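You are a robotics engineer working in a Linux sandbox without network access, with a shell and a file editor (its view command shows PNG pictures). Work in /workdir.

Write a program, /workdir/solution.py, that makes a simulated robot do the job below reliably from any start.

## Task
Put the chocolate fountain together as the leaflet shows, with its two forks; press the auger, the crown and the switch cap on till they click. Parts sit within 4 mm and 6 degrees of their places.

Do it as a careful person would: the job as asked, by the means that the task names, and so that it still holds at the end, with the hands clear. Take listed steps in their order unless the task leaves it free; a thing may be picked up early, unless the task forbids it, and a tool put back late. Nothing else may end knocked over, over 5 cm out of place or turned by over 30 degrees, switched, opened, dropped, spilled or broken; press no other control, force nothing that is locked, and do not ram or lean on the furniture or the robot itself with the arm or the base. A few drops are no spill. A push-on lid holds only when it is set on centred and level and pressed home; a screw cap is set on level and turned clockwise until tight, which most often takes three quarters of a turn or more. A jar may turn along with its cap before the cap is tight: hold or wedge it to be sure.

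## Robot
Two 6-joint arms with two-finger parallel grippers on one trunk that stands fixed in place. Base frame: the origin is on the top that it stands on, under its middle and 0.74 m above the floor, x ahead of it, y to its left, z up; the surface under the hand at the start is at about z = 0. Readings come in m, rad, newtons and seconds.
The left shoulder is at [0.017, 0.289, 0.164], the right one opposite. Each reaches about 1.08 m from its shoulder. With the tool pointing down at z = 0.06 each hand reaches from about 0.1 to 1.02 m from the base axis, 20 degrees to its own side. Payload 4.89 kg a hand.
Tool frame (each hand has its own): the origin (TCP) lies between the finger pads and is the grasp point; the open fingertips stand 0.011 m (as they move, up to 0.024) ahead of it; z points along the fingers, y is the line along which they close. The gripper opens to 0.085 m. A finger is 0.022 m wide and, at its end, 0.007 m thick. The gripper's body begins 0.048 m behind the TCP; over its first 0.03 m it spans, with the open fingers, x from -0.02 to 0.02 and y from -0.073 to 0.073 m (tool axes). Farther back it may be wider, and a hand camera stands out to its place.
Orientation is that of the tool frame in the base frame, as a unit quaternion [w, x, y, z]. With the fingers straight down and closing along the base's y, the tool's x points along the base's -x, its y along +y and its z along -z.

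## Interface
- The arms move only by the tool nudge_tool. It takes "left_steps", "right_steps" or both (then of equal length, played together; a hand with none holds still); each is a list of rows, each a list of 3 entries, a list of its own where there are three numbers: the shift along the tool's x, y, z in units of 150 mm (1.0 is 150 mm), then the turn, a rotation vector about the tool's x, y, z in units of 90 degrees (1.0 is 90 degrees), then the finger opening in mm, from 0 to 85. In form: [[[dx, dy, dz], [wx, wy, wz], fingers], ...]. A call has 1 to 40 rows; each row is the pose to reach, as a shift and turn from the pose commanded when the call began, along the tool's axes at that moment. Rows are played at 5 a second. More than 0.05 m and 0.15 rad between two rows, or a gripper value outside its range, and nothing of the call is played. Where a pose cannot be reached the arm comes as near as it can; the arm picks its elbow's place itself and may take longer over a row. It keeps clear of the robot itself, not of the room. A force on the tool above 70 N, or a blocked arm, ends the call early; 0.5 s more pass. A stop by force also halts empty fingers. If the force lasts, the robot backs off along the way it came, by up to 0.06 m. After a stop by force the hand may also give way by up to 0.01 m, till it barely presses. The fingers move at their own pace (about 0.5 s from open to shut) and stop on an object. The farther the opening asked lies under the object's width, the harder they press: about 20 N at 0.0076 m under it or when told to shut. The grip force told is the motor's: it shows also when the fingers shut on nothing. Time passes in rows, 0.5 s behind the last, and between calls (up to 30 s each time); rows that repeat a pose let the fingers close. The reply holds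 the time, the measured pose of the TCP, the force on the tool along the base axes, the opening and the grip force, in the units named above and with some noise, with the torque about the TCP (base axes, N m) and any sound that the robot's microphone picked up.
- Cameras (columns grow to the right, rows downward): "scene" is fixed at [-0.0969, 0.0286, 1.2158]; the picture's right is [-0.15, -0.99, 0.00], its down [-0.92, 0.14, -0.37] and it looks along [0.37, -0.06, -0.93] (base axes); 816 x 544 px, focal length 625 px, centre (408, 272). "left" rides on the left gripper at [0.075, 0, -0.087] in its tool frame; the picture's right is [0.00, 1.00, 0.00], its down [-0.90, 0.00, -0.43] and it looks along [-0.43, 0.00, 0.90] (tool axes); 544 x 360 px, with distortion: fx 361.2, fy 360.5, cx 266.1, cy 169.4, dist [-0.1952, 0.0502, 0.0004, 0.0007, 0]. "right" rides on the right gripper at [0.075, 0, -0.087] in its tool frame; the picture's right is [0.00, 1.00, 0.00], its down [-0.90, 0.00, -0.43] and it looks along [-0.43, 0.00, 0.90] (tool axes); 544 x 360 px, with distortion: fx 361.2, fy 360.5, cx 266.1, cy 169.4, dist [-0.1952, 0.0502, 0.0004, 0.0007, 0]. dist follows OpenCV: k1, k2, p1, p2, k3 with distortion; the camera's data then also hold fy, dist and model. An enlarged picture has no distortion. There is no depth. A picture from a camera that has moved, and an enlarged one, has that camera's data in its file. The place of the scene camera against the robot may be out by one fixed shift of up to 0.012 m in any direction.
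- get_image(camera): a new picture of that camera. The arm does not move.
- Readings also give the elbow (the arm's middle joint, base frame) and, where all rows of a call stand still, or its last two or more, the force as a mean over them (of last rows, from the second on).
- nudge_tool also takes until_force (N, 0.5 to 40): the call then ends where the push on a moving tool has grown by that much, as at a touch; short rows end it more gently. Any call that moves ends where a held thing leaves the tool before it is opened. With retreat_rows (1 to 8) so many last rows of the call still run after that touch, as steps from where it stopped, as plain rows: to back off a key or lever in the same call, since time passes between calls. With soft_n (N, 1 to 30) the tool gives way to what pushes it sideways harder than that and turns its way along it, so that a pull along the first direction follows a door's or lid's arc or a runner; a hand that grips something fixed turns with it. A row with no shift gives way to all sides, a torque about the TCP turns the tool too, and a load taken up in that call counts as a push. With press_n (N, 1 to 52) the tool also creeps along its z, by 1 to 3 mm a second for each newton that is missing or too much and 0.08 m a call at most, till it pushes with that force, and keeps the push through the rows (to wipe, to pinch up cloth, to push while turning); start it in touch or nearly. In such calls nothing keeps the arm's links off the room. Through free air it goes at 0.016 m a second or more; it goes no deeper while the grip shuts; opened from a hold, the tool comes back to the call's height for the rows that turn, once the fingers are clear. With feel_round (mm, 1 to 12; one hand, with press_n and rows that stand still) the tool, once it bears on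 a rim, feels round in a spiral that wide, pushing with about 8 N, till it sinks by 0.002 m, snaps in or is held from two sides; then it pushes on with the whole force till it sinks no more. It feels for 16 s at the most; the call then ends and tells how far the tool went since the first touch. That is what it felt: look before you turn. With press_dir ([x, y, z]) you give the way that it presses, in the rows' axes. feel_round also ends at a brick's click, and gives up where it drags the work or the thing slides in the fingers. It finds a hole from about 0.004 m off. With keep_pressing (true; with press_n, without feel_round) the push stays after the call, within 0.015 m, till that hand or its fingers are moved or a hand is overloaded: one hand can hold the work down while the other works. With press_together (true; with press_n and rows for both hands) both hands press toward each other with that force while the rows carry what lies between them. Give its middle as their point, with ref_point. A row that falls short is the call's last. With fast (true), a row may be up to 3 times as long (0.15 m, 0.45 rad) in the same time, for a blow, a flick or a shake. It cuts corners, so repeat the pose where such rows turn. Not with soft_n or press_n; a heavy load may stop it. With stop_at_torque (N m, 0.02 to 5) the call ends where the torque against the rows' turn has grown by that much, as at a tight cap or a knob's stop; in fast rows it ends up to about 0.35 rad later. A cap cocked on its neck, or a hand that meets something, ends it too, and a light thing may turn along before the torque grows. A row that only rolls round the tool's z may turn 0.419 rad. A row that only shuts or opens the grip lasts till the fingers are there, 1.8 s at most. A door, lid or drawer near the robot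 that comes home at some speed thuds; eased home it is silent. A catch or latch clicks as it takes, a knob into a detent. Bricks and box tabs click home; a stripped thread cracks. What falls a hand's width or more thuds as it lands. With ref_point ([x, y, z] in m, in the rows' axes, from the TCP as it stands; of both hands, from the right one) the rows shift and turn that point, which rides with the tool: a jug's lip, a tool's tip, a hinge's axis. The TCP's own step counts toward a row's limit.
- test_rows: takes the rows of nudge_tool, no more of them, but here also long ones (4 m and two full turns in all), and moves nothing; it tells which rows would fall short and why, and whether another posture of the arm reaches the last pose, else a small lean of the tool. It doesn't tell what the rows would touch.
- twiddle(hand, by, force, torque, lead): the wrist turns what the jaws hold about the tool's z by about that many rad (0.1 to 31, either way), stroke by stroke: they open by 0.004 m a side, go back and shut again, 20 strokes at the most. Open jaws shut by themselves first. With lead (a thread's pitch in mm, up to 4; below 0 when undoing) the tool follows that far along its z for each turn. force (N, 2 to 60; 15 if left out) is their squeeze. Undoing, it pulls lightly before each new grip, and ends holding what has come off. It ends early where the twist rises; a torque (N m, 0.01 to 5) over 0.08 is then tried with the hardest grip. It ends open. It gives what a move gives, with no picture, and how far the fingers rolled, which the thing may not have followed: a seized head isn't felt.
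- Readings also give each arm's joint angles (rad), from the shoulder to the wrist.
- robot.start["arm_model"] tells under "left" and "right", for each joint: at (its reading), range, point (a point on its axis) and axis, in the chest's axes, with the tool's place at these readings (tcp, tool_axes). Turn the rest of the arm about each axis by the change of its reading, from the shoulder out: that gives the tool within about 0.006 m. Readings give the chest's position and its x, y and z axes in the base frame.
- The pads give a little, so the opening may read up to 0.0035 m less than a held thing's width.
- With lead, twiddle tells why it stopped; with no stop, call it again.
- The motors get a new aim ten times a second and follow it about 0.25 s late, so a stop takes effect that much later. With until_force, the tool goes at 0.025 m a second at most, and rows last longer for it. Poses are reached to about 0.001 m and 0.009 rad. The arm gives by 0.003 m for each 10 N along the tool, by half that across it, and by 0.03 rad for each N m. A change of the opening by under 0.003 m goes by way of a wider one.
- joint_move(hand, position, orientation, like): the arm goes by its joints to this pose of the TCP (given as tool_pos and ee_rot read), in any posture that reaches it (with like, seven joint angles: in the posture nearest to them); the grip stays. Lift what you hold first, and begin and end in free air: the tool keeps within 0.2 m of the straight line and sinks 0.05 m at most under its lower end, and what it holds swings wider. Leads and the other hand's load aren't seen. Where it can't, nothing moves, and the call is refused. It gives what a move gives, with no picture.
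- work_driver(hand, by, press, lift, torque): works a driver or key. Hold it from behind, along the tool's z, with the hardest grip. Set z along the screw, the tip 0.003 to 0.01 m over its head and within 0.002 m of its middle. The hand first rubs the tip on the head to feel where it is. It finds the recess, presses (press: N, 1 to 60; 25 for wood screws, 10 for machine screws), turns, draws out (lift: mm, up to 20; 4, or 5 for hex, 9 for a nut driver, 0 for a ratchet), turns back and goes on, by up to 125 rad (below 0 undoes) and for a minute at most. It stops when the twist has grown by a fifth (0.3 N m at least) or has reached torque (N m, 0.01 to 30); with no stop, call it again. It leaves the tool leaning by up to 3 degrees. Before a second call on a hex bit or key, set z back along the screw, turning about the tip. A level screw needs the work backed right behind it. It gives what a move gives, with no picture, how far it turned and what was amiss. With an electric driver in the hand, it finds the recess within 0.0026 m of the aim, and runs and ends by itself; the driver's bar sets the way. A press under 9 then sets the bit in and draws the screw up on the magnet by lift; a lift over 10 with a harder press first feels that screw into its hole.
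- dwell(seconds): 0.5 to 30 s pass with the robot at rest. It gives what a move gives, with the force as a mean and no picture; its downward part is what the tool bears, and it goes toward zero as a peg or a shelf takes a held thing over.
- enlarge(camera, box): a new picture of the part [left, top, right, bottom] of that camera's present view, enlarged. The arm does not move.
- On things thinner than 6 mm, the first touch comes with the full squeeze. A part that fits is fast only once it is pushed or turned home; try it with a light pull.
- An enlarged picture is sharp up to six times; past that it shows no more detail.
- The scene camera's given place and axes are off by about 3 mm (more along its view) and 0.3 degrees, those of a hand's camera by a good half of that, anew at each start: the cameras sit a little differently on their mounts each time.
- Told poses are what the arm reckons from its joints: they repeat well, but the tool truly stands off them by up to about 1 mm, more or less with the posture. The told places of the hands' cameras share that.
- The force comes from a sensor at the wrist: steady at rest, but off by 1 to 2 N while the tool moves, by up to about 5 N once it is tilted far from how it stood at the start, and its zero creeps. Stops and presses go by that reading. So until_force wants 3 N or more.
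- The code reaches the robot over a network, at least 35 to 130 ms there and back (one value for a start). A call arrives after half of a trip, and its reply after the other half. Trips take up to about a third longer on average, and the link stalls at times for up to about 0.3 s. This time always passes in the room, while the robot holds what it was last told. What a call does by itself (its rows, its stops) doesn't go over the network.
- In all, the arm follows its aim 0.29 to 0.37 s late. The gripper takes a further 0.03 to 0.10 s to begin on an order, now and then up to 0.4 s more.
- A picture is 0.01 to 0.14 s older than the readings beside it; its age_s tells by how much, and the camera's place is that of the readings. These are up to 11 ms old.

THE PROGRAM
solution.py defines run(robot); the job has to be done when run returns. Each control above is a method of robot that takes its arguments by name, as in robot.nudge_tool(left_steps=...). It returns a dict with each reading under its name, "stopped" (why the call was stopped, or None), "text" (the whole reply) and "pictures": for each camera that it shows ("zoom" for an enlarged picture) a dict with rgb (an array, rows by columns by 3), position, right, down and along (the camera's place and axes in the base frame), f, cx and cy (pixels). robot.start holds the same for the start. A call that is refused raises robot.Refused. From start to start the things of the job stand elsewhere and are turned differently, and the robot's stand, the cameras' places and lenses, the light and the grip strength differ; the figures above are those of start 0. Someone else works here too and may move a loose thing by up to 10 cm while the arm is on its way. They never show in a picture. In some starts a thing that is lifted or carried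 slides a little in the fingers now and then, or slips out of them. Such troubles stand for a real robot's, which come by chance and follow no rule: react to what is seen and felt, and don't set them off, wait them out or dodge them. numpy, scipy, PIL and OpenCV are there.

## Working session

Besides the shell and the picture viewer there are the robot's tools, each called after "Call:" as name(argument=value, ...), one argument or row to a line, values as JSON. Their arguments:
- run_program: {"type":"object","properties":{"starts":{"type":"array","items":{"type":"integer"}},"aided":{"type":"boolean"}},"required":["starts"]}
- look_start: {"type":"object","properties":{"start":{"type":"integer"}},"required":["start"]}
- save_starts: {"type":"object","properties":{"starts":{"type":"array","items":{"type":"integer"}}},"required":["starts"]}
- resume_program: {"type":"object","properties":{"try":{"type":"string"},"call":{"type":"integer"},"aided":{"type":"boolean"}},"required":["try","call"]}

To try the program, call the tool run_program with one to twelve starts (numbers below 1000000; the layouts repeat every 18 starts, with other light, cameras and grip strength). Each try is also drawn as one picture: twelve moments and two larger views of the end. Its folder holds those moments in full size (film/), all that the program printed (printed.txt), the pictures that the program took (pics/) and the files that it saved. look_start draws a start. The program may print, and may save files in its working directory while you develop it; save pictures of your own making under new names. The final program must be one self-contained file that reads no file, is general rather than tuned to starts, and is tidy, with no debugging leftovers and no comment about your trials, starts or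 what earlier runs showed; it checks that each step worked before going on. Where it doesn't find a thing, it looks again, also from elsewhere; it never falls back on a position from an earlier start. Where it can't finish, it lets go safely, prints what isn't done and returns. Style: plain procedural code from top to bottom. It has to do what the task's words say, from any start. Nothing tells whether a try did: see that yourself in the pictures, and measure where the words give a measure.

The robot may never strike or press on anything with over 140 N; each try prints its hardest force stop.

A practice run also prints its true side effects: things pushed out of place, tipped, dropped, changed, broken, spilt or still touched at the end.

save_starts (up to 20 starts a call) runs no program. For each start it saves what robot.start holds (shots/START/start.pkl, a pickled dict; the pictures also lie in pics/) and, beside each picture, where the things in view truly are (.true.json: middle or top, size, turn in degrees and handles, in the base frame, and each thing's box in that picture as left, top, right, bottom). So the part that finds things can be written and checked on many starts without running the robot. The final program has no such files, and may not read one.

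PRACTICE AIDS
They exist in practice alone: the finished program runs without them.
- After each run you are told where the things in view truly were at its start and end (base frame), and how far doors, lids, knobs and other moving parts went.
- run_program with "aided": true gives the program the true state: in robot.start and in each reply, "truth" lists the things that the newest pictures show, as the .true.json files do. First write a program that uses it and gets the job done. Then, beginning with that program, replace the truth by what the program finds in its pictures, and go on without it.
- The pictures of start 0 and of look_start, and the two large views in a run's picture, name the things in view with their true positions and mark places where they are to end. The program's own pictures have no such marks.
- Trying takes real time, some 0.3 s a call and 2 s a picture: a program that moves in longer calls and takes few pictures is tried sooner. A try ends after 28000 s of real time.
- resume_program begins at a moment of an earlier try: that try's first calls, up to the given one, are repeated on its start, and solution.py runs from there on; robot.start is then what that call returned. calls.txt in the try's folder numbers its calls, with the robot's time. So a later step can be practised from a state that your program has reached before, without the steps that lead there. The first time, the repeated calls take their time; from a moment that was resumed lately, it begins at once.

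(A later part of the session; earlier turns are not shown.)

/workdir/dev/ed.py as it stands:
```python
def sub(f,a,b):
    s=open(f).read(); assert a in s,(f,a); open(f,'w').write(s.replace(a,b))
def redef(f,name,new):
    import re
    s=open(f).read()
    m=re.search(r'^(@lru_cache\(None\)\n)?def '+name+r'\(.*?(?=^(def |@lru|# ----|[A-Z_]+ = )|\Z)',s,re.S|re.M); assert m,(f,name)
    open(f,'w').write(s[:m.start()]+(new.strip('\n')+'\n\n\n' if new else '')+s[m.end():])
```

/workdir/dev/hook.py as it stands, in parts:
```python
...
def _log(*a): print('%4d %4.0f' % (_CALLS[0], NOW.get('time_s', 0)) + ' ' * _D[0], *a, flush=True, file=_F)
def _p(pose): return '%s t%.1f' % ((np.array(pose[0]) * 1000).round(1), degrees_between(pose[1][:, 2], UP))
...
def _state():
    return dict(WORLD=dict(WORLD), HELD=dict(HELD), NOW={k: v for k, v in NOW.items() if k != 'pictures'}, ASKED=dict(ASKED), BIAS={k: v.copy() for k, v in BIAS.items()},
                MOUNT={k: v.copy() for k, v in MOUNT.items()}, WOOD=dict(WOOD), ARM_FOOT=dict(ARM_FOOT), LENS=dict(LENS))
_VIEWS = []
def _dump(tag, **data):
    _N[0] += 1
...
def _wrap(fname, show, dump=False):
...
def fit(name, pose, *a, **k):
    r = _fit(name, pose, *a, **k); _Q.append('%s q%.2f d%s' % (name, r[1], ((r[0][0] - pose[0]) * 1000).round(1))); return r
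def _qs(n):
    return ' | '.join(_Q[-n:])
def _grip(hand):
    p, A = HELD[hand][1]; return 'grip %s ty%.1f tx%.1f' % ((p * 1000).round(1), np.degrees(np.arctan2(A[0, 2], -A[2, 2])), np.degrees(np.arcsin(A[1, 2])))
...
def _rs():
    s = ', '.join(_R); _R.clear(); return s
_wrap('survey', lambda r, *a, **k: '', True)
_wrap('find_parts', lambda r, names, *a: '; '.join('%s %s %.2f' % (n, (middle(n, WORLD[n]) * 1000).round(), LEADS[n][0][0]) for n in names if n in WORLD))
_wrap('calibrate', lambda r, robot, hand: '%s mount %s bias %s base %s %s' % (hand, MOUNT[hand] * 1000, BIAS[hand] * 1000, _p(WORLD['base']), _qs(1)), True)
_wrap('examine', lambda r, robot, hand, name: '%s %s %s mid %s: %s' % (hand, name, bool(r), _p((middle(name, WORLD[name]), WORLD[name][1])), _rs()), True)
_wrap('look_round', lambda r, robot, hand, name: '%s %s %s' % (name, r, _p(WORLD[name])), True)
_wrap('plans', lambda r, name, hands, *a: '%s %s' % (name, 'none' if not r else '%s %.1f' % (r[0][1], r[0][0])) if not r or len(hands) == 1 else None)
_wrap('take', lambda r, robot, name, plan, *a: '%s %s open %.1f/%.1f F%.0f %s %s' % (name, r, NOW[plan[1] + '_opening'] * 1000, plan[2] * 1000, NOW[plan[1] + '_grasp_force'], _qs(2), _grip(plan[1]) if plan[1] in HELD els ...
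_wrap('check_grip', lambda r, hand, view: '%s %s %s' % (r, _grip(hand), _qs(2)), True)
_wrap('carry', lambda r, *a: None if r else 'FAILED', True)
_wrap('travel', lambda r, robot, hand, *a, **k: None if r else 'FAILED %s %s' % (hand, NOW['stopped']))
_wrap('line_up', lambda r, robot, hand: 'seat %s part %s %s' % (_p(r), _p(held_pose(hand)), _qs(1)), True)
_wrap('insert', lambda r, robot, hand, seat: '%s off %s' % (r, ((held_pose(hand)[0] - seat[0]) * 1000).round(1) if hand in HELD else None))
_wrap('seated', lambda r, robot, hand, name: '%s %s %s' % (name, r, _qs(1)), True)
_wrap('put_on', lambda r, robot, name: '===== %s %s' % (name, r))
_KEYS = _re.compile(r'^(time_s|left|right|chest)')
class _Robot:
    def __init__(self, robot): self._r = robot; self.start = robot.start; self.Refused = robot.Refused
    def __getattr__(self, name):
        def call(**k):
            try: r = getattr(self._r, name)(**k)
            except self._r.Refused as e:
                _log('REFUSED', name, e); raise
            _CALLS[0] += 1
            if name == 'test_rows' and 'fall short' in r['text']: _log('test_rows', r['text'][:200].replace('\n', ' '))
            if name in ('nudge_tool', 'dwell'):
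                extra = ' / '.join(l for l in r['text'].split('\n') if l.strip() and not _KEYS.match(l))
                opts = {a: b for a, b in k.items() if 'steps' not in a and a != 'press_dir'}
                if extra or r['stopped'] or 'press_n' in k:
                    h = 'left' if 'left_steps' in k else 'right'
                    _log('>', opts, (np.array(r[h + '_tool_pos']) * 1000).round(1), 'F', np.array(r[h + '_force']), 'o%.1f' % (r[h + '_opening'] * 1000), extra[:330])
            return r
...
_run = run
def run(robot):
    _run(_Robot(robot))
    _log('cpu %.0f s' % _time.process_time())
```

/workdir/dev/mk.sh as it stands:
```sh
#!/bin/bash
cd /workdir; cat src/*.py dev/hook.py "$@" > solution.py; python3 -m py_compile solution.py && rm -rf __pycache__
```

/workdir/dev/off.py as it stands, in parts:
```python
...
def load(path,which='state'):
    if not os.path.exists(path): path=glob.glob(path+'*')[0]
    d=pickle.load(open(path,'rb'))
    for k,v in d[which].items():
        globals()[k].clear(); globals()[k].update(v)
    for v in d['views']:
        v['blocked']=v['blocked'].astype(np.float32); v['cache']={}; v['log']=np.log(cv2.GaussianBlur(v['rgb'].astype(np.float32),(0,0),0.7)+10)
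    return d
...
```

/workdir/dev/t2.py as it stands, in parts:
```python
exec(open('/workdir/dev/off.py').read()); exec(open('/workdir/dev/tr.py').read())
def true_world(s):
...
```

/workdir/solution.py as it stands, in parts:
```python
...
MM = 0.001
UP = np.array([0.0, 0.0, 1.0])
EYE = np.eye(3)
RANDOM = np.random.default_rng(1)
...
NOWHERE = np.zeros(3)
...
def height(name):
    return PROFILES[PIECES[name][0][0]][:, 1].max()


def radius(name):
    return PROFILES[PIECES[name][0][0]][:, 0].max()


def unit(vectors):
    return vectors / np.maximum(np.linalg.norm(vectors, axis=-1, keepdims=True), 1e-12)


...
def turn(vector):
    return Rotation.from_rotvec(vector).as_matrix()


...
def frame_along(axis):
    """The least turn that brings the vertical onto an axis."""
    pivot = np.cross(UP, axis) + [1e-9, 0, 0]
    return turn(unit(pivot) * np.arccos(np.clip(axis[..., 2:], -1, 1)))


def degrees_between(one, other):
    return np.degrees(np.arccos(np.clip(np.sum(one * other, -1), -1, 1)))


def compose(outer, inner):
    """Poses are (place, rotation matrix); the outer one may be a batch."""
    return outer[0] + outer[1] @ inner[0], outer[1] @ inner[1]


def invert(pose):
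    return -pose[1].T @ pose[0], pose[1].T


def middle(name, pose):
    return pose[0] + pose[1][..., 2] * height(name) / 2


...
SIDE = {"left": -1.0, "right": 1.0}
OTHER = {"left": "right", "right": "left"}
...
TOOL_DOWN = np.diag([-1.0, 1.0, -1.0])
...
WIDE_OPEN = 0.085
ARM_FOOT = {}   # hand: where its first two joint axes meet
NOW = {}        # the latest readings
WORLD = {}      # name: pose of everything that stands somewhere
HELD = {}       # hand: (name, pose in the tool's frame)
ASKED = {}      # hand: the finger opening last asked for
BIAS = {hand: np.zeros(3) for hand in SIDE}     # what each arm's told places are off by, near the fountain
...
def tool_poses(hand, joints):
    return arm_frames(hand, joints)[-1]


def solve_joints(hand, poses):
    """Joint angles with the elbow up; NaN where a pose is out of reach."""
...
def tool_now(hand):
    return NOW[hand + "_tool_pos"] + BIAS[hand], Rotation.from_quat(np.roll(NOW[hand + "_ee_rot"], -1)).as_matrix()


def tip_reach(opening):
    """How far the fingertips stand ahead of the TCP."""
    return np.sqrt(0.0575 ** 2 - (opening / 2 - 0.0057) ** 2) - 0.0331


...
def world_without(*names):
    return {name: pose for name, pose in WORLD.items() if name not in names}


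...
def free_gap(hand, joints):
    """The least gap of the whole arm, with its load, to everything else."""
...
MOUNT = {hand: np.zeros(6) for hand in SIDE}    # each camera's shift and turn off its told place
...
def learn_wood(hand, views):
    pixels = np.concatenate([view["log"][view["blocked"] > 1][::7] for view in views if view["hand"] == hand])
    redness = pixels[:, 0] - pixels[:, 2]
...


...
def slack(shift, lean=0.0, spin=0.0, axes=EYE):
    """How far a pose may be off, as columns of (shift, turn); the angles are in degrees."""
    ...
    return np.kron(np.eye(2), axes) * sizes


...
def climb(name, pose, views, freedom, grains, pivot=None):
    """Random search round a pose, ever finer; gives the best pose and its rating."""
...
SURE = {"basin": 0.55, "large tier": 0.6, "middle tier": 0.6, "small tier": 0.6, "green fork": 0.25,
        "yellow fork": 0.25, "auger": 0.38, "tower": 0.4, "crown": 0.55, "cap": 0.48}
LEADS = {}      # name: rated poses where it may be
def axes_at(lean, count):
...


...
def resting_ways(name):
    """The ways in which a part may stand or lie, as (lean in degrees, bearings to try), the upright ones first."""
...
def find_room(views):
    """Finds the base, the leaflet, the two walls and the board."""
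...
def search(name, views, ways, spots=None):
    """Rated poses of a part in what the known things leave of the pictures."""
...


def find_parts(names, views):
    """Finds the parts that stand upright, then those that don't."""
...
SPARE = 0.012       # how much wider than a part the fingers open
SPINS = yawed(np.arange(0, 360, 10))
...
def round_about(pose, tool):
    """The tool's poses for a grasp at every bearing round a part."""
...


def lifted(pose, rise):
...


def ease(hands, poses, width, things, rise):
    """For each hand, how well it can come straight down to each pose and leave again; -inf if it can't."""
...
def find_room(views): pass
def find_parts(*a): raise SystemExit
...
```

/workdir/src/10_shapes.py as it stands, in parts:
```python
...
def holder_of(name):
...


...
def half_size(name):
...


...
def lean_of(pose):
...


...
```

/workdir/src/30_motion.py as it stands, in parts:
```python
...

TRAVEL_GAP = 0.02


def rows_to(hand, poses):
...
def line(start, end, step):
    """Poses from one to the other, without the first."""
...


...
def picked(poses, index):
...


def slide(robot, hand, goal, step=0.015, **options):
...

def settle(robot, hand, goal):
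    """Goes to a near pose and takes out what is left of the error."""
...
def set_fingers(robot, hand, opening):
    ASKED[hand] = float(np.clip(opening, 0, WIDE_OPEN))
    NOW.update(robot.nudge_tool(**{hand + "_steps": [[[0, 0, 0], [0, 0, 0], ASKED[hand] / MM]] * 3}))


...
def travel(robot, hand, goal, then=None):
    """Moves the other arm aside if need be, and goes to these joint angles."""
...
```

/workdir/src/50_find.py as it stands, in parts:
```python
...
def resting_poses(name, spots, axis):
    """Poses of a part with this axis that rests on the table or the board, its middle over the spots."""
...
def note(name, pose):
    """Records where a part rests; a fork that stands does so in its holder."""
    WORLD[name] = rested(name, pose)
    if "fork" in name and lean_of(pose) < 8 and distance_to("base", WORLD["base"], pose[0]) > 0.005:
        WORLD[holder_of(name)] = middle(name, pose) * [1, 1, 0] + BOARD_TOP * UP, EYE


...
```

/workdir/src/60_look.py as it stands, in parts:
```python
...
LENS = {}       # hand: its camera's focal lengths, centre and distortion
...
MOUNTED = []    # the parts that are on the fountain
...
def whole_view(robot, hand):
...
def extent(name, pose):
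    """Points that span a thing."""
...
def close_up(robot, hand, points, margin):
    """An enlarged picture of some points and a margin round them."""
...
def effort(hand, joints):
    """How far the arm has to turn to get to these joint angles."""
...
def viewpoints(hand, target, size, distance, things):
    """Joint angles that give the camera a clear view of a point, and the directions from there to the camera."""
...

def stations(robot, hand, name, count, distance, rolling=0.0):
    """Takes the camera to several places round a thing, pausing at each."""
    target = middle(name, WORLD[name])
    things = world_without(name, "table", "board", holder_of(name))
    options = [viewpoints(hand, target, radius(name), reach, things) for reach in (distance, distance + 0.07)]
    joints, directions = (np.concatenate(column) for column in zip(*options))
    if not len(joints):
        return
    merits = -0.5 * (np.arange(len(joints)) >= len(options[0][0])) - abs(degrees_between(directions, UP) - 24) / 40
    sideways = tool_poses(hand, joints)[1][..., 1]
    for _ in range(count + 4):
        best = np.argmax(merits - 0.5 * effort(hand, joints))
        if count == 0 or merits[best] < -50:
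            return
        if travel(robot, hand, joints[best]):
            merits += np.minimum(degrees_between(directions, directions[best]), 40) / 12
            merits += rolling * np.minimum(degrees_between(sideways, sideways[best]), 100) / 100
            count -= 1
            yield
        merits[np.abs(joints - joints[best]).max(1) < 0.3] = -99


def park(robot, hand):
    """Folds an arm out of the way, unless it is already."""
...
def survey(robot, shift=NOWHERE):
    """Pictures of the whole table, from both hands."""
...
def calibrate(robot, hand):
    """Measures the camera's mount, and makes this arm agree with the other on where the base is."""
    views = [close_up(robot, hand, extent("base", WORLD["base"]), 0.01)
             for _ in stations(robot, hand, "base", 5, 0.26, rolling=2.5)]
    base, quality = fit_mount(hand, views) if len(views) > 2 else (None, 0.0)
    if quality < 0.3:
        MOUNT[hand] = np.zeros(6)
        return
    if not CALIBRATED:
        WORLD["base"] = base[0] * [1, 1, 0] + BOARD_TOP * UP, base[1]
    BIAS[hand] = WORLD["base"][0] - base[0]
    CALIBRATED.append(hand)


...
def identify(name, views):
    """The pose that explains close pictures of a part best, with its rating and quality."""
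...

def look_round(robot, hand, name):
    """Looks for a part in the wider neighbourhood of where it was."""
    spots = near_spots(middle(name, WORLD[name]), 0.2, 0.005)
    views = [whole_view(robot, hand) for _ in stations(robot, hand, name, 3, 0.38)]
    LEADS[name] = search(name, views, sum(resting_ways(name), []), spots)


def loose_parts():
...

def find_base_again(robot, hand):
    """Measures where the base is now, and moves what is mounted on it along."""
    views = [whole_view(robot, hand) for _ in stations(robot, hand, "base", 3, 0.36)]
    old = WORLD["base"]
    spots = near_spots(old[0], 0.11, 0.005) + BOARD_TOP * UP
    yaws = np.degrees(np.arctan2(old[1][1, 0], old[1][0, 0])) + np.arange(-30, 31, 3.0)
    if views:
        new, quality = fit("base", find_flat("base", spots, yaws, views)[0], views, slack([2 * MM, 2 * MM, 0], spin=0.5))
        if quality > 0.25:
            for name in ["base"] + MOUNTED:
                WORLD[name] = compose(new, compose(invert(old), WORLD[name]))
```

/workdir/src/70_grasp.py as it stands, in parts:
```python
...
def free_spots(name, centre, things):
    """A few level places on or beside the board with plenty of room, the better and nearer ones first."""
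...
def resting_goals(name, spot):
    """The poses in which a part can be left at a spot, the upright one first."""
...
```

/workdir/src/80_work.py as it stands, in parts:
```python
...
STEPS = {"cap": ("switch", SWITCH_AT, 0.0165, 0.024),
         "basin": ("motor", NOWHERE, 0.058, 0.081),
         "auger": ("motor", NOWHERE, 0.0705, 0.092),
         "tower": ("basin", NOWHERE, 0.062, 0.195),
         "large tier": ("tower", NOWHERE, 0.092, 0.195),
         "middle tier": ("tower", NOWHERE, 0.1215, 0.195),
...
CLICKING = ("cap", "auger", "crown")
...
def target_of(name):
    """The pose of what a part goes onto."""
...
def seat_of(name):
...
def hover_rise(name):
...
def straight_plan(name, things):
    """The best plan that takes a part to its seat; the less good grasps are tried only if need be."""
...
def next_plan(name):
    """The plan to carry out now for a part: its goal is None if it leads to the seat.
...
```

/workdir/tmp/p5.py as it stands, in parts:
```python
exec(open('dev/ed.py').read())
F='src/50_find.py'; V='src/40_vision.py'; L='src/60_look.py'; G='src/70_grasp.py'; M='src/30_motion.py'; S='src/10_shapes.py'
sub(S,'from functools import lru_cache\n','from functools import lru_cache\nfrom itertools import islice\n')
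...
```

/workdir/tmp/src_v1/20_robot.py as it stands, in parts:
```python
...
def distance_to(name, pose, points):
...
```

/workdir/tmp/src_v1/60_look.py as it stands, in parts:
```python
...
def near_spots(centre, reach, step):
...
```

```bash
cd /workdir; mv src/80_work.py src/80_plan.py; cat > tmp/p6.py <<'EOF'
exec(open('dev/ed.py').read())
M='src/30_motion.py'
sub(M,'TRAVEL_GAP = 0.02\n','TRAVEL_GAP = 0.02\nHEARD = []      # the sounds that moves have made\n')
redef(M,'play','''
def nudge(robot, hand, rows, **options):
    """Plays rows; tells why they were stopped, if they were."""
    try:
        NOW.update(robot.nudge_tool(**{hand + "_steps": rows}, **options))
    except robot.Refused:
        return "refused"
    HEARD.extend(told for told in NOW["text"].splitlines() if told.startswith("heard"))
    return NOW["stopped"]


def play(robot, hand, poses, **options):
    for first in range(0, len(poses[0]), 40):
        stopped = nudge(robot, hand, rows_to(hand, picked(poses, slice(first, first + 40))), **options)
        if stopped:
            return stopped
    return None
''')
sub(M,'''    NOW.update(robot.nudge_tool(**{hand + "_steps": [[[0, 0, 0], [0, 0, 0], ASKED[hand] / MM]] * 3}))''',
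'''    nudge(robot, hand, [[[0, 0, 0], [0, 0, 0], ASKED[hand] / MM]] * 3)''')
L='src/60_look.py'
redef(L,'examine','''
def examine(robot, hands, name):
    """Looks closely where a part is thought to be, twice as long if it doesn't stand; tells whether it is there."""
    places, views = stations(robot, hands, name, 4, 0.2 + half_size(name) / 2), []
    for _ in range(2):
        views += [close_up(robot, hand, extent(name, WORLD[name]), 0.018) for hand in islice(places, 2)]
        if not views:
            return False
        pose, rating, quality = identify(name, views)
        if rating < 0.5 * SURE[name] or quality < 0.3:
            return False
        note(name, pose)
        if lean_of(pose) < 20:
            break
    return True
''')
redef(L,'stations','''
def stations(robot, hands, name, count, distance, rolling=0.0):
    """Takes a camera to several places round a thing and gives its hand at each; the second hand stands in."""
    target = middle(name, WORLD[name])
    things = world_without(name, "table", "board", holder_of(name))
    for hand in hands:
        options = [viewpoints(hand, target, radius(name), reach, things) for reach in (distance, distance + 0.07)]
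        joints, directions = (np.concatenate(column) for column in zip(*options))
        if count == 0 or not len(joints):
            continue
        park(robot, OTHER[hand])
        ASKED[hand] = WIDE_OPEN
        merits = -0.5 * (np.arange(len(joints)) >= len(options[0][0])) - abs(degrees_between(directions, UP) - 24) / 40
        sideways = tool_poses(hand, joints)[1][..., 1]
        for _ in range(count + 4):
            best = np.argmax(merits - 0.5 * effort(hand, joints))
            if count > 0 and merits[best] > -50 and travel(robot, hand, joints[best]):
                merits += np.minimum(degrees_between(directions, directions[best]), 40) / 12
                merits += rolling * np.minimum(degrees_between(sideways, sideways[best]), 100) / 100
                count -= 1
                yield hand
            merits[np.abs(joints - joints[best]).max(1) < 0.3] = -99
''')
sub(L,'stations(robot, hand, "base", 5, 0.26, rolling=2.5)','stations(robot, [hand], "base", 5, 0.26, rolling=2.5)')
redef(L,'look_round','''
def look_round(robot, hands, name):
    """Looks for a part in the wider neighbourhood of where it was."""
    spots = near_spots(middle(name, WORLD[name]), 0.2, 0.005)
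    views = [whole_view(robot, hand) for hand in stations(robot, hands, name, 3, 0.38)]
    LEADS[name] = search(name, views, sum(resting_ways(name), []), spots) if views else []
''')
sub(L,'def find_base_again(robot, hand):','def find_base_again(robot):')
sub(L,'views = [whole_view(robot, hand) for _ in stations(robot, hand, "base", 3, 0.36)]','views = [whole_view(robot, hand) for hand in stations(robot, SIDE, "base", 3, 0.36)]')
EOF
python3 tmp/p6.py
cat > src/90_work.py <<'EOF'
# ---------------------------------------------------------------------------
# Taking, carrying and letting go
# ---------------------------------------------------------------------------

SQUEEZE = 0.012     # how far under a part's width the fingers are asked to shut
TOUCH = 4           # newtons


def held_pose(hand):
    return compose(tool_now(hand), HELD[hand][1])


def tool_for(hand, goal):
    """The tool's pose that brings the held part to a goal by the least turn."""
    axes = held_pose(hand)[1]
    spin = goal[1] @ frame_along(axes[:, 2] @ goal[1]).T @ goal[1].T
    return compose((goal[0], spin @ axes), invert(HELD[hand][1]))


def holding(hand):
    return NOW[hand + "_opening"] > ASKED[hand] + 0.004 and NOW[hand + "_grasp_force"] > 4


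def rise_clear(robot, hand):
    """Goes straight up till the hand and its load are clear of things."""
    here = tool_now(hand)
    rises = np.arange(0.03, 0.2, 0.01)
    joints = solve_joints(hand, (here[0] + rises[:, None] * UP, np.broadcast_to(here[1], (len(rises), 3, 3))))
    solved = np.isfinite(joints).all(1)
    if solved.any():
        gaps = np.minimum(free_gap(hand, joints[solved]), TRAVEL_GAP)
        slide(robot, hand, lifted(here, rises[solved][np.argmax(gaps - 0.01 * rises[solved])]), 0.008)


def come_over(robot, hand, tool, rise):
    """Travels to a place from where the hand can go straight down to a pose."""
    over = lifted(tool, rise)
    joints = solve_joints(hand, over)[0]
    return np.isfinite(joints).all() and travel(robot, hand, joints, then=line(over, tool, 0.02))


def bear_down(robot, hand, goal, force):
    """Goes down to somewhat below a pose, or till it bears with a force; gives the height left over the pose."""
    slide(robot, hand, lifted(goal, -0.006 - 0.0003 * force), 0.002, until_force=force)
    return tool_now(hand)[0][2] - goal[0][2]


def check_grip(hand, view, standing=False):
    """Measures how the part sits in the fingers, where it may have slid or swung unless it still stands."""
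    name, tool, pose = HELD[hand][0], tool_now(hand), held_pose(hand)
    pinch = pose[0] + pose[1][:, 2] * ((tool[0] + 0.014 * tool[1][:, 2] - pose[0]) @ pose[1][:, 2])
    near = slack([MM, MM, 0.1 * MM] if standing else [0.4 * MM, 0.4 * MM, 1.5 * MM], 0.5)
    fits = [fit(name, pose, [view], near, pinch)]
    for shift, swing in ((3 * MM, 5), (9 * MM, 18))[:1 if standing else 2]:
        wide = slack([shift, 0.3 * MM, shift], [0.3, swing], 0, tool[1])
        found = climb(name, pose, [view], wide, [shift / 2, shift / 3, MM, 0.5 * MM], pinch)[0]
        fits.append(fit(name, found, [view], slack([MM, 0.5 * MM, MM], [0.3, 1], 0, tool[1]), pinch))
    best = max(quality for _, quality in fits)
    if best > 0.27:
        HELD[hand] = name, compose(invert(tool), next(pose for pose, quality in fits if quality > best - 0.1))
    return best > 0.27 or best == 0


def take(robot, plan):
    """Comes down on a part and grips it, provided that it still is where it was seen."""
    name, hand, width = plan["name"], plan["hand"], plan["width"]
    tool = compose(WORLD[name], plan["tool"])
    SHUNNED.append(tool)
    rise = max(extent(name, WORLD[name])[:, 2].max() + 0.045 - tool[0][2], 0.05)
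    ASKED[hand] = width + SPARE
    if not (come_over(robot, hand, tool, rise) or come_over(robot, hand, tool, 0.045)):
        return False
    view = close_up(robot, hand, extent(name, WORLD[name]), 0.012)
    pose, quality = fit(name, WORLD[name], [view], slack([MM, MM, 0]))
    if 0 < quality < 0.27:
        return False
    WORLD[name], tool = pose, compose(pose, plan["tool"])
    slide(robot, hand, lifted(tool, tool_now(hand)[0][2] - tool[0][2]))
    if not slide(robot, hand, tool, 0.005, until_force=6):
        set_fingers(robot, hand, width - SQUEEZE)
    if holding(hand) and abs(NOW[hand + "_opening"] - width + MM) < 0.004:
        place, axes = compose(invert(tool_now(hand)), WORLD.pop(name))
        HELD[hand] = name, (place * [1, 0, 1], frame_along(unit(axes[:, 2] * [1, 0, 1])))
        if check_grip(hand, close_up(robot, hand, extent(name, held_pose(hand)), 0.008), standing=True):
            SHUNNED.pop()
            rise_clear(robot, hand)
            return True
        WORLD[name] = pose
        del HELD[hand]
    set_fingers(robot, hand, max(width, NOW[hand + "_opening"] - 0.004) + SPARE)
    rise_clear(robot, hand)
    return False


def carry(robot, hand, goal, rise):
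    """Brings the held part over a goal, with the hand turned to where it has room to lower it."""
    puts = round_about(goal, invert(HELD[hand][1]))
    merits = ease([hand], puts, NOW[hand + "_opening"] + MM, WORLD, rise)[0]
    merits -= 0.3 * np.nan_to_num(effort(hand, solve_joints(hand, lifted(puts, rise))))
    for best in np.argsort(-merits)[:5]:
        if np.isfinite(merits[best]) and holding(hand) and come_over(robot, hand, picked(puts, best), rise):
            return holding(hand)
    return False


def let_go(robot, hand):
    name, pose = HELD[hand][0], held_pose(hand)
    del HELD[hand]
    note(name, pose)
    LEADS[name] = [(1.0, WORLD[name])]
    set_fingers(robot, hand, NOW[hand + "_opening"] + 0.002 + SPARE)
    rise_clear(robot, hand)


def set_down(robot, hand, goal):
    """Leaves the held part at rest at a free place."""
    name = HELD[hand][0]
    if not carry(robot, hand, goal, 0.04):
        return False
    check_grip(hand, close_up(robot, hand, extent(name, held_pose(hand)), 0.008))
    tool = tool_for(hand, goal)
    settle(robot, hand, lifted(tool, 0.025))
    bear_down(robot, hand, lifted(tool, -0.008), TOUCH)
    if not holding(hand):
        return False
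    let_go(robot, hand)
    return True


def empty_hand(robot, hand):
    """Sets down what a hand still holds, or notes where to look for what has slipped out of it."""
    name, centre = HELD[hand][0], middle(HELD[hand][0], held_pose(hand))
    for spot in free_spots(name, centre, WORLD):
        for goal in resting_goals(name, spot):
            if holding(hand) and set_down(robot, hand, goal):
                return
    centre = middle(name, held_pose(hand))
    if holding(hand):
        bear_down(robot, hand, lifted(tool_now(hand), -centre[2]), TOUCH)
        let_go(robot, hand)
        return
    del HELD[hand]
    WORLD[name] = picked(resting_poses(name, centre[None], UP), 0)
    LEADS[name] = [(1.0, seat_of(name))] * bool(np.linalg.norm((centre - seat_of(name)[0])[:2]) < 0.02)
    rise_clear(robot, hand)


# ---------------------------------------------------------------------------
# Putting the parts on
# ---------------------------------------------------------------------------

CAUGHT = 0.0045     # a part that bears higher than this over its seat has caught on a rim
POKES = np.concatenate([axes_at(90, count) * ring * MM for ring, count in ((1.1, 6), (2.2, 10), (3.3, 14))])
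SURVEY_SHIFTS = np.array([[0, 0, 0], [0.05, 0.06, -0.03], [-0.04, -0.05, -0.03]])


def clicked():
    return any("snap" in sound or "click" in sound for sound in HEARD)


def seat_seen(name, view):
    """A part's seat, going by where a picture shows what it goes onto."""
    onto, target = STEPS[name][0], target_of(name)
    searched = climb(onto, target, [view], slack([4 * MM, 4 * MM, 0]), [2 * MM, MM, 0.5 * MM])[0]
    fits = [fit(onto, start, [view], slack([0.8 * MM, 0.8 * MM, 0.2 * MM])) for start in (target, searched)]
    found, quality = fits[1] if fits[1][1] > fits[0][1] + 0.06 else fits[0]
    return seat_of(name)[0] + (found[0] - target[0]) * [1, 1, 0] * (quality > 0.27), EYE


def insert(robot, hand, seat):
    """Lowers the held part onto its seat, poking round about where it catches, and pushes it till it clicks."""
    name, goal = HELD[hand][0], tool_for(hand, seat)
    settle(robot, hand, lifted(goal, hover_rise(name) - 0.008))
    HEARD.clear()
    left, tried = bear_down(robot, hand, goal, TOUCH), 0
    while left > CAUGHT and tried < len(POKES) and holding(hand) and not clicked():
        aim = goal[0] + POKES[tried], goal[1]
        slide(robot, hand, lifted(tool_now(hand), 0.003))
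        slide(robot, hand, lifted(aim, left + 0.003), until_force=TOUCH)
        reached = bear_down(robot, hand, aim, TOUCH)
        goal, left, tried = (aim, reached, 0) if reached < left - 0.0025 else (goal, left, tried + 1)
    down = abs(left) < CAUGHT and holding(hand)
    for force in (10, 20):
        if down and name in CLICKING and not clicked():
            bear_down(robot, hand, goal, force)
    return down or clicked()


def mount(robot, hand):
    """Lines the held part up with its seat and puts it on."""
    name = HELD[hand][0]
    seat = seat_of(name)
    for _ in range(5):
        if not carry(robot, hand, seat, hover_rise(name)):
            return False
        view = close_up(robot, hand, np.r_[extent(name, held_pose(hand)), extent(name, seat)], 0.006)
        if not check_grip(hand, view):
            return False
        seat, pose = seat_seen(name, view), held_pose(hand)
        if np.linalg.norm(pose[0] - lifted(seat, hover_rise(name))[0]) < 0.004 and lean_of(pose) < 2:
            if insert(robot, hand, seat):
                return True
            slide(robot, hand, lifted(tool_now(hand), seat[0][2] + hover_rise(name) - held_pose(hand)[0][2]), 0.005)
    return False


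def on_seat(name, pose):
    off = pose[0] - seat_of(name)[0]
    return np.linalg.norm(off[:2]) < 0.005 and abs(off[2]) < 0.0035 and lean_of(pose) < 5


def seen_seated(robot, hand, name):
    """Whether a picture shows a part on its seat, where it was let go."""
    pose = WORLD[name][0] * [1, 1, 0] + seat_of(name)[0] * UP, EYE
    view = close_up(robot, hand, extent(name, pose), 0.01)
    pose, quality = fit(name, pose, [view], slack([0.8 * MM, 0.8 * MM, 0.5 * MM], 1))
    return quality > 0.3 and on_seat(name, pose)


def press_home(robot, name):
    """Presses a part that sits on its seat down with the fingertips."""
    opening = 0.04 if name == "crown" else 0.0
    tools = round_about(WORLD[name], ((height(name) + tip_reach(opening)) * UP, TOOL_DOWN))
    merits = ease(SIDE, lifted(tools, 0.006), opening, WORLD, 0.03)
    for best in np.argsort(-merits.ravel())[:5]:
        hand, tool = list(SIDE)[best // len(SPINS)], picked(tools, best % len(SPINS))
        ASKED[hand] = opening
        if np.isfinite(merits.flat[best]) and come_over(robot, hand, tool, 0.03):
            left = bear_down(robot, hand, tool, 30)
            rise_clear(robot, hand)
            return left < CAUGHT
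    return False


def hands_for(name):
    """Both hands, first the one that is likely to take a part."""
    plan = straight_plan(name, world_without(name))
    hand = plan["hand"] if np.isfinite(plan["merit"]) else "left" if WORLD[name][0][1] > 0 else "right"
    return hand, OTHER[hand]


def follow_leads(robot, name):
    """Looks closely at the likeliest places of a part till it is found."""
    tried = []
    for _, pose in LEADS[name]:
        if len(tried) < 3 and all(np.linalg.norm(middle(name, pose) - centre) > 0.02 for centre in tried):
            tried.append(middle(name, pose))
            note(name, pose)
            if examine(robot, hands_for(name), name):
                LEADS[name] = [(1.0, WORLD[name])]
                return True
    return False


def locate(robot, name):
    """Finds a part at close range, searching ever wider if it isn't where it was seen."""
    last = WORLD.get(name)
    if follow_leads(robot, name):
        return True
    if last:
        WORLD[name] = last
        look_round(robot, hands_for(name), name)
        if follow_leads(robot, name):
            return True
    for shift in SURVEY_SHIFTS:
        find_parts(loose_parts(), survey(robot, shift))
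        if follow_leads(robot, name):
            return True
    return False


def put_on(robot, name):
    """Does one step of the leaflet, and tries again where something goes wrong."""
    for _ in range(10):
        if not locate(robot, name):
            return False
        if on_seat(name, WORLD[name]) and (name not in CLICKING or press_home(robot, name)):
            return True
        plan = next_plan(name)
        if plan and plan["name"] != name and locate(robot, plan["name"]):
            plan = next_plan(name)
        if not plan:
            find_parts(loose_parts(), survey(robot, SURVEY_SHIFTS[RANDOM.integers(3)]))
        elif take(robot, plan):
            hand = plan["hand"]
            if plan["goal"]:
                set_down(robot, hand, plan["goal"])
            elif mount(robot, hand):
                fast = name not in CLICKING or clicked()
                let_go(robot, hand)
                if seen_seated(robot, hand, name) and fast:
                    return True
            if hand in HELD:
                empty_hand(robot, hand)
                find_base_again(robot)
    return False


def look_at_room(robot):
    """Finds the base, what stands round it and the parts, and calibrates both cameras on the base."""
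    for shift in SURVEY_SHIFTS:
        views = survey(robot, shift)
        for hand in SIDE:
            learn_wood(hand, views)
        if find_room(views):
            find_parts(list(SURE), views)
            for hand in SIDE:
                calibrate(robot, hand)
            find_parts(list(SURE), views)
            return True
    return False


def run(robot):
    NOW.update(robot.start)
    for hand in SIDE:
        ARM_FOOT[hand] = np.array(robot.start["arm_model"][hand]["point"][0]) + robot.start["chest position"] * UP
        LENS[hand] = {key: robot.start["pictures"][hand][key] for key in ("f", "fy", "cx", "cy", "dist")}
        ASKED[hand] = WIDE_OPEN
    WORLD.update({"table": (NOWHERE, EYE), "mast": (NOWHERE, EYE), "back wall": (0.69 * EYE[0], EYE),
                  "side wall": (0.54 * EYE[1], EYE)})
    if look_at_room(robot):
        for name in STEPS:
            if not put_on(robot, name):
                break
            WORLD[name] = seat_of(name)
            MOUNTED.append(name)
    for hand in SIDE:
        park(robot, hand)
    missing = [name for name in STEPS if name not in MOUNTED]
    print("Not put on: " + ", ".join(missing) if missing else "The fountain is put together.")
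EOF
python3 - <<'EOF'
s=open('/workdir/dev/hook.py').read()
a=s.index("_wrap('survey'"); b=s.index("_KEYS =")
new='''_wrap('survey', lambda r, *a, **k: '', True)
_wrap('find_parts', lambda r, names, *a: '; '.join('%s %s t%.0f %.2f' % (n, (middle(n, WORLD[n]) * 1000).round().astype(int).tolist(), lean_of(WORLD[n]), LEADS[n][0][0]) for n in names if n in WORLD))
_wrap('calibrate', lambda r, robot, hand: '%s mount %s bias %s base %s %s' % (hand, MOUNT[hand] * 1000, BIAS[hand] * 1000, _p(WORLD['base']), _qs(1)), True)
_wrap('examine', lambda r, robot, hands, name: '%s %s %s mid %s: %s' % (hands[0], name, r, _p((middle(name, WORLD[name]), WORLD[name][1])), _rs()), True)
_wrap('look_round', lambda r, robot, hands, name: '%s %s' % (name, ['%.2f %s' % (a, _p((middle(name, p), p[1]))) for a, p in LEADS[name][:4]]), True)
_wrap('find_base_again', lambda r, robot: '%s %s' % (_p(WORLD['base']), _qs(1)), True)
def _tilt(plan): A = plan['tool'][1]; return np.degrees(np.arctan2(A[2, 0], -A[2, 2]))
_wrap('next_plan', lambda r, name: '%s: %s' % (name, r and '%s %s %.1f tilt %.0f goal %s' % (r['name'], r['hand'], r['merit'], _tilt(r), r['goal'] and _p(r['goal']))), True)
_wrap('take', lambda r, robot, plan: '%s %s open %.1f/%.1f F%.0f %s' % (plan['name'], r, NOW[plan['hand'] + '_opening'] * 1000, plan['width'] * 1000, NOW[plan['hand'] + '_grasp_force'], _qs(3)), True)
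_wrap('check_grip', lambda r, hand, view, standing=False: '%s %s %s' % (r, _grip(hand), _qs(2 if standing else 3)), True)
_wrap('carry', lambda r, *a: None if r else 'FAILED', True)
_wrap('travel', lambda r, robot, hand, *a, **k: None if r else 'FAILED %s %s' % (hand, NOW['stopped']))
_wrap('seat_seen', lambda r, name, view: 'seat %s off %s %s' % (_p(r), ((r[0] - seat_of(name)[0]) * 1000).round(1), _qs(2)), True)
_wrap('bear_down', lambda r, robot, hand, goal, force: '%dN left %.1f at %s F %s %s %s' % (force, r * 1000, ((tool_now(hand)[0] - goal[0]) * 1000).round(1)[:2], np.array(NOW[hand + '_force']), 'stop' if NOW['stopped'] else 'NOSTOP', HEARD))
_wrap('insert', lambda r, robot, hand, seat: '%s off %s' % (r, ((held_pose(hand)[0] - seat[0]) * 1000).round(1) if hand in HELD else None))
_wrap('set_down', lambda r, robot, hand, goal: '%s %s' % (r, _p(goal)))
_wrap('empty_hand', lambda r, robot, hand: 'EMPTY %s' % hand)
_wrap('press_home', lambda r, robot, name: 'PRESS %s %s' % (name, r))
_wrap('seen_seated', lambda r, robot, hand, name: '%s %s %s' % (name, r, _qs(1)), True)
_wrap('put_on', lambda r, robot, name: '===== %s %s' % (name, r))
'''
s=s[:a]+new+s[b:]
s=s.replace("LENS=dict(LENS))","LENS=dict(LENS))\n_state0 = _state\ndef _state(): return dict(_state0(), LEADS=dict(LEADS), MOUNTED=list(MOUNTED), SHUNNED=list(SHUNNED))")
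s=s.replace("if extra or r['stopped'] or 'press_n' in k:","if (extra or r['stopped']) and not (k.get('until_force') in (4, 10, 20) and 'changed by as much' in extra and 'thud' not in extra):")
s=s.replace("    _run(_Robot(robot))\n","    try: _run(_Robot(robot))\n    except Exception:\n        _log(_tb.format_exc()); raise\n")
open('/workdir/dev/hook.py','w').write(s)
s=open('/workdir/dev/off.py').read()
s=s.replace("globals()[k].clear(); globals()[k].update(v)","globals()[k].clear(); (globals()[k].extend if isinstance(v,list) else globals()[k].update)(v)")
open('/workdir/dev/off.py','w').write(s)
EOF
dev/mk.sh; python3 -c "import pyflakes" 2>&1; cd /tmp && python3 -c "exec(open('/workdir/solution.py').read())" ; rm -f /tmp/log.txt
```

```text
Traceback (most recent call last):
  File "<string>", line 1, in <module>
    import pyflakes
ModuleNotFoundError: No module named 'pyflakes'
```

```bash
cd /workdir; python3 - <<'EOF'
exec(open('dev/ed.py').read())
sub('src/50_find.py','distance_to("base", WORLD["base"], pose[0]) > 0.005','distance_to("base", WORLD["base"], pose[0]) > 0.012')
EOF
dev/mk.sh
```

```text
(no output)
```

Call:
run_program(
  starts=[36,37,38,21,22,25],
)

```text
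start 36: the program ran to its end; ended at 698 s after 390 calls; force stops 0; side effects: none; picture: runs/012_start36/film.png
truly, at the start (base frame, m): fountain basin middle [0.246, 0.383, 0.032], turned 72.0 degrees; fountain tower middle [0.451, 0.316, 0.08], turned -111.0 degrees; large tier middle [0.138, -0.181, 0.03], turned -101.0 degrees; middle tier middle [0.419, 0.172, 0.031], turned -87.0 degrees; small tier middle [0.304, -0.35, 0.026], turned 58.0 degrees; dipping fork middle [0.329, -0.23, 0.075], turned -90.0 degrees; dipping fork middle [0.379, -0.29, 0.075], turned -90.0 degrees; auger middle [0.418, -0.205, 0.078], turned -90.0 degrees; fountain crown middle [0.15, 0.016, 0.027], turned -169.0 degrees; switch cap middle [0.307, -0.176, 0.024], turned -10.0 degrees; fountain leaflet middle [0.597, 0.048, 0.133], turned -89.0 degrees; fountain base middle [0.283, 0.04, 0.056], turned -90.0 degrees; walnut board middle [0.303, 0.04, 0.033], turned -90.0 degrees
truly, at the end (base frame, m): fountain basin middle [0.283, 0.04, 0.09], turned 65.0 degrees; fountain tower middle [0.283, 0.04, 0.142], turned -151.0 degrees; large tier middle [0.283, 0.04, 0.123], turned -110.0 degrees; middle tier middle [0.283, 0.04, 0.153], turned -87.0 degrees; small tier middle [0.284, 0.04, 0.181], turned 50.0 degrees; dipping fork middle [0.26, -0.068, 0.089], turned -84.0 degrees; dipping fork middle [0.306, -0.067, 0.089], turned -86.0 degrees; auger middle [0.283, 0.04, 0.148], turned -82.0 degrees; fountain crown middle [0.283, 0.04, 0.211], turned 92.0 degrees; switch cap middle [0.283, 0.146, 0.04], turned -20.0 degrees
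The fountain is put together.

start 37: the program ran to its end; ended at 644 s after 377 calls; force stops 0; side effects: none; picture: runs/012_start37/film.png
truly, at the start (base frame, m): fountain basin middle [0.239, 0.285, 0.032], turned 175.0 degrees; fountain tower middle [0.458, 0.287, 0.08], turned -80.0 degrees; large tier middle [0.263, -0.255, 0.031], turned 33.0 degrees; middle tier middle [0.47, 0.174, 0.031], turned 90.0 degrees; small tier middle [0.557, -0.249, 0.016], turned 43.0 degrees; dipping fork middle [0.379, -0.23, 0.075], turned -90.0 degrees; dipping fork middle [0.429, -0.29, 0.075], turned -90.0 degrees; auger middle [0.468, -0.205, 0.078], turned -90.0 degrees; fountain crown middle [0.491, 0.015, 0.027], turned -14.0 degrees; switch cap middle [0.369, -0.129, 0.024], turned -141.0 degrees; fountain leaflet middle [0.641, 0.035, 0.133], turned -88.0 degrees; fountain base middle [0.333, 0.04, 0.056], turned -90.0 degrees; walnut board middle [0.353, 0.04, 0.033], turned -90.0 degrees
truly, at the end (base frame, m): fountain basin middle [0.333, 0.04, 0.09], turned 155.0 degrees; large tier middle [0.333, 0.04, 0.123], turned 64.0 degrees; middle tier middle [0.332, 0.04, 0.153], turned 81.0 degrees; small tier middle [0.333, 0.041, 0.181], turned 83.0 degrees; dipping fork middle [0.31, -0.067, 0.089], turned -86.0 degrees; dipping fork middle [0.358, -0.067, 0.089], turned -58.0 degrees; auger middle [0.333, 0.04, 0.148], turned -80.0 degrees; fountain crown middle [0.333, 0.04, 0.211], turned -24.0 degrees; switch cap middle [0.334, 0.146, 0.04], turned -131.0 degrees
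The fountain is put together.

start 38: the program ran to its end; ended at 635 s after 363 calls; force stops 0; side effects: none; picture: runs/012_start38/film.png
truly, at the start (base frame, m): fountain basin middle [0.262, 0.273, 0.032], turned 175.0 degrees; fountain tower middle [0.477, 0.382, 0.08], turned -124.0 degrees; large tier middle [0.231, -0.243, 0.031], turned 171.0 degrees; middle tier middle [0.473, 0.226, 0.031], turned 172.0 degrees; small tier middle [0.443, -0.12, 0.031], turned -90.0 degrees; dipping fork middle [0.379, -0.23, 0.075], turned -90.0 degrees; dipping fork middle [0.429, -0.29, 0.075], turned -90.0 degrees; auger middle [0.468, -0.205, 0.078], turned -90.0 degrees; switch cap middle [0.51, -0.117, 0.024], turned 107.0 degrees; fountain leaflet middle [0.646, 0.028, 0.133], turned -90.0 degrees; fountain base middle [0.333, 0.04, 0.056], turned -90.0 degrees; walnut board middle [0.353, 0.04, 0.033], turned -90.0 degrees
truly, at the end (base frame, m): fountain basin middle [0.333, 0.04, 0.09], turned 156.0 degrees; fountain tower middle [0.334, 0.041, 0.142], turned -175.0 degrees; large tier middle [0.333, 0.04, 0.123], turned 172.0 degrees; middle tier middle [0.333, 0.04, 0.153], turned 162.0 degrees; small tier middle [0.333, 0.041, 0.181], turned -72.0 degrees; dipping fork middle [0.309, -0.067, 0.089], turned -83.0 degrees; dipping fork middle [0.357, -0.069, 0.089], turned -61.0 degrees; fountain crown middle [0.334, 0.041, 0.211], turned -122.0 degrees
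The fountain is put together.

start 21: the program ran to its end; ended at 644 s after 368 calls; force stops 0; side effects: none; picture: runs/012_start21/film.png
truly, at the start (base frame, m): fountain basin middle [0.342, 0.388, 0.032], turned -93.0 degrees; fountain tower middle [0.479, 0.378, 0.08], turned 17.0 degrees; large tier middle [0.259, -0.252, 0.031], turned 98.0 degrees; middle tier middle [0.451, 0.21, 0.031], turned -90.0 degrees; small tier middle [0.514, -0.332, 0.025], turned 174.0 degrees; dipping fork middle [0.379, -0.23, 0.075], turned -90.0 degrees; dipping fork middle [0.429, -0.29, 0.075], turned -90.0 degrees; auger middle [0.468, -0.205, 0.078], turned -90.0 degrees; fountain crown middle [0.483, -0.059, 0.027], turned 165.0 degrees; fountain leaflet middle [0.639, 0.12, 0.133], turned -93.0 degrees; fountain base middle [0.333, 0.04, 0.056], turned -90.0 degrees; walnut board middle [0.353, 0.04, 0.033], turned -90.0 degrees
truly, at the end (base frame, m): fountain basin middle [0.337, 0.039, 0.09], turned -158.0 degrees; fountain tower middle [0.336, 0.04, 0.142], turned -29.0 degrees; large tier middle [0.336, 0.04, 0.123], turned 46.0 degrees; middle tier middle [0.336, 0.039, 0.153], turned -120.0 degrees; small tier middle [0.336, 0.04, 0.181], turned -143.0 degrees; dipping fork middle [0.314, -0.069, 0.089], turned -85.0 degrees; dipping fork middle [0.362, -0.068, 0.089], turned -46.0 degrees; fountain crown middle [0.336, 0.04, 0.211], turned -175.0 degrees; switch cap middle [0.337, 0.145, 0.04], turned 133.0 degrees
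The fountain is put together.

start 22: the program ran to its end; ended at 600 s after 355 calls; force stops 0; side effects: none; picture: runs/012_start22/film.png
truly, at the start (base frame, m): fountain basin middle [0.246, 0.367, 0.032], turned 164.0 degrees; fountain tower middle [0.443, 0.581, 0.02], turned 175.0 degrees; large tier middle [0.273, -0.207, 0.031], turned 46.0 degrees; middle tier middle [0.451, 0.26, 0.031], turned -90.0 degrees; small tier middle [0.556, -0.187, 0.016], turned 100.0 degrees; dipping fork middle [0.379, -0.18, 0.075], turned -90.0 degrees; dipping fork middle [0.429, -0.24, 0.075], turned -90.0 degrees; auger middle [0.468, -0.155, 0.078], turned -90.0 degrees; fountain crown middle [0.482, 0.086, 0.027], turned 63.0 degrees; fountain leaflet middle [0.637, 0.088, 0.133], turned -89.0 degrees; walnut board middle [0.353, 0.09, 0.033], turned -90.0 degrees
truly, at the end (base frame, m): fountain basin middle [0.333, 0.09, 0.09], turned -137.0 degrees; fountain tower middle [0.333, 0.09, 0.142], turned -17.0 degrees; large tier middle [0.333, 0.09, 0.123], turned 66.0 degrees; middle tier middle [0.333, 0.09, 0.153], turned -110.0 degrees; small tier middle [0.333, 0.09, 0.181], turned 139.0 degrees; dipping fork middle [0.31, -0.017, 0.089], turned -65.0 degrees; dipping fork middle [0.358, -0.017, 0.089], turned -57.0 degrees; fountain crown middle [0.333, 0.09, 0.211], turned 73.0 degrees; switch cap middle [0.333, 0.196, 0.04], turned 84.0 degrees; fountain base middle [0.333, 0.09, 0.056], turned -90.0 degrees
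The fountain is put together.

start 25: the program ran to its end; ended at 572 s after 341 calls; force stops 0; side effects: none; picture: runs/012_start25/film.png
truly, at the start (base frame, m): fountain basin middle [0.232, 0.316, 0.032], turned 10.0 degrees; fountain tower middle [0.423, 0.34, 0.08], turned -109.0 degrees; large tier middle [0.262, -0.277, 0.031], turned -15.0 degrees; middle tier middle [0.451, 0.21, 0.031], turned -90.0 degrees; small tier middle [0.477, -0.044, 0.031], turned -149.0 degrees; dipping fork middle [0.379, -0.23, 0.075], turned -90.0 degrees; dipping fork middle [0.429, -0.29, 0.075], turned -90.0 degrees; auger middle [0.468, -0.205, 0.078], turned -90.0 degrees; fountain crown middle [0.21, 0.044, 0.027], turned -94.0 degrees; switch cap middle [0.212, -0.019, 0.024], turned -159.0 degrees; fountain leaflet middle [0.64, 0.04, 0.133], turned -90.0 degrees; fountain base middle [0.333, 0.04, 0.056], turned -90.0 degrees; walnut board middle [0.353, 0.04, 0.033], turned -90.0 degrees
truly, at the end (base frame, m): fountain basin middle [0.333, 0.039, 0.09], turned 20.0 degrees; fountain tower middle [0.332, 0.04, 0.142], turned -160.0 degrees; large tier middle [0.332, 0.04, 0.123], turned -54.0 degrees; middle tier middle [0.333, 0.04, 0.153], turned -120.0 degrees; small tier middle [0.332, 0.041, 0.181], turned -149.0 degrees; dipping fork middle [0.308, -0.069, 0.089], turned -89.0 degrees; dipping fork middle [0.357, -0.069, 0.089], turned -59.0 degrees; fountain crown middle [0.332, 0.04, 0.211], turned -124.0 degrees; switch cap middle [0.333, 0.146, 0.04], turned -159.0 degrees
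The fountain is put together.
```

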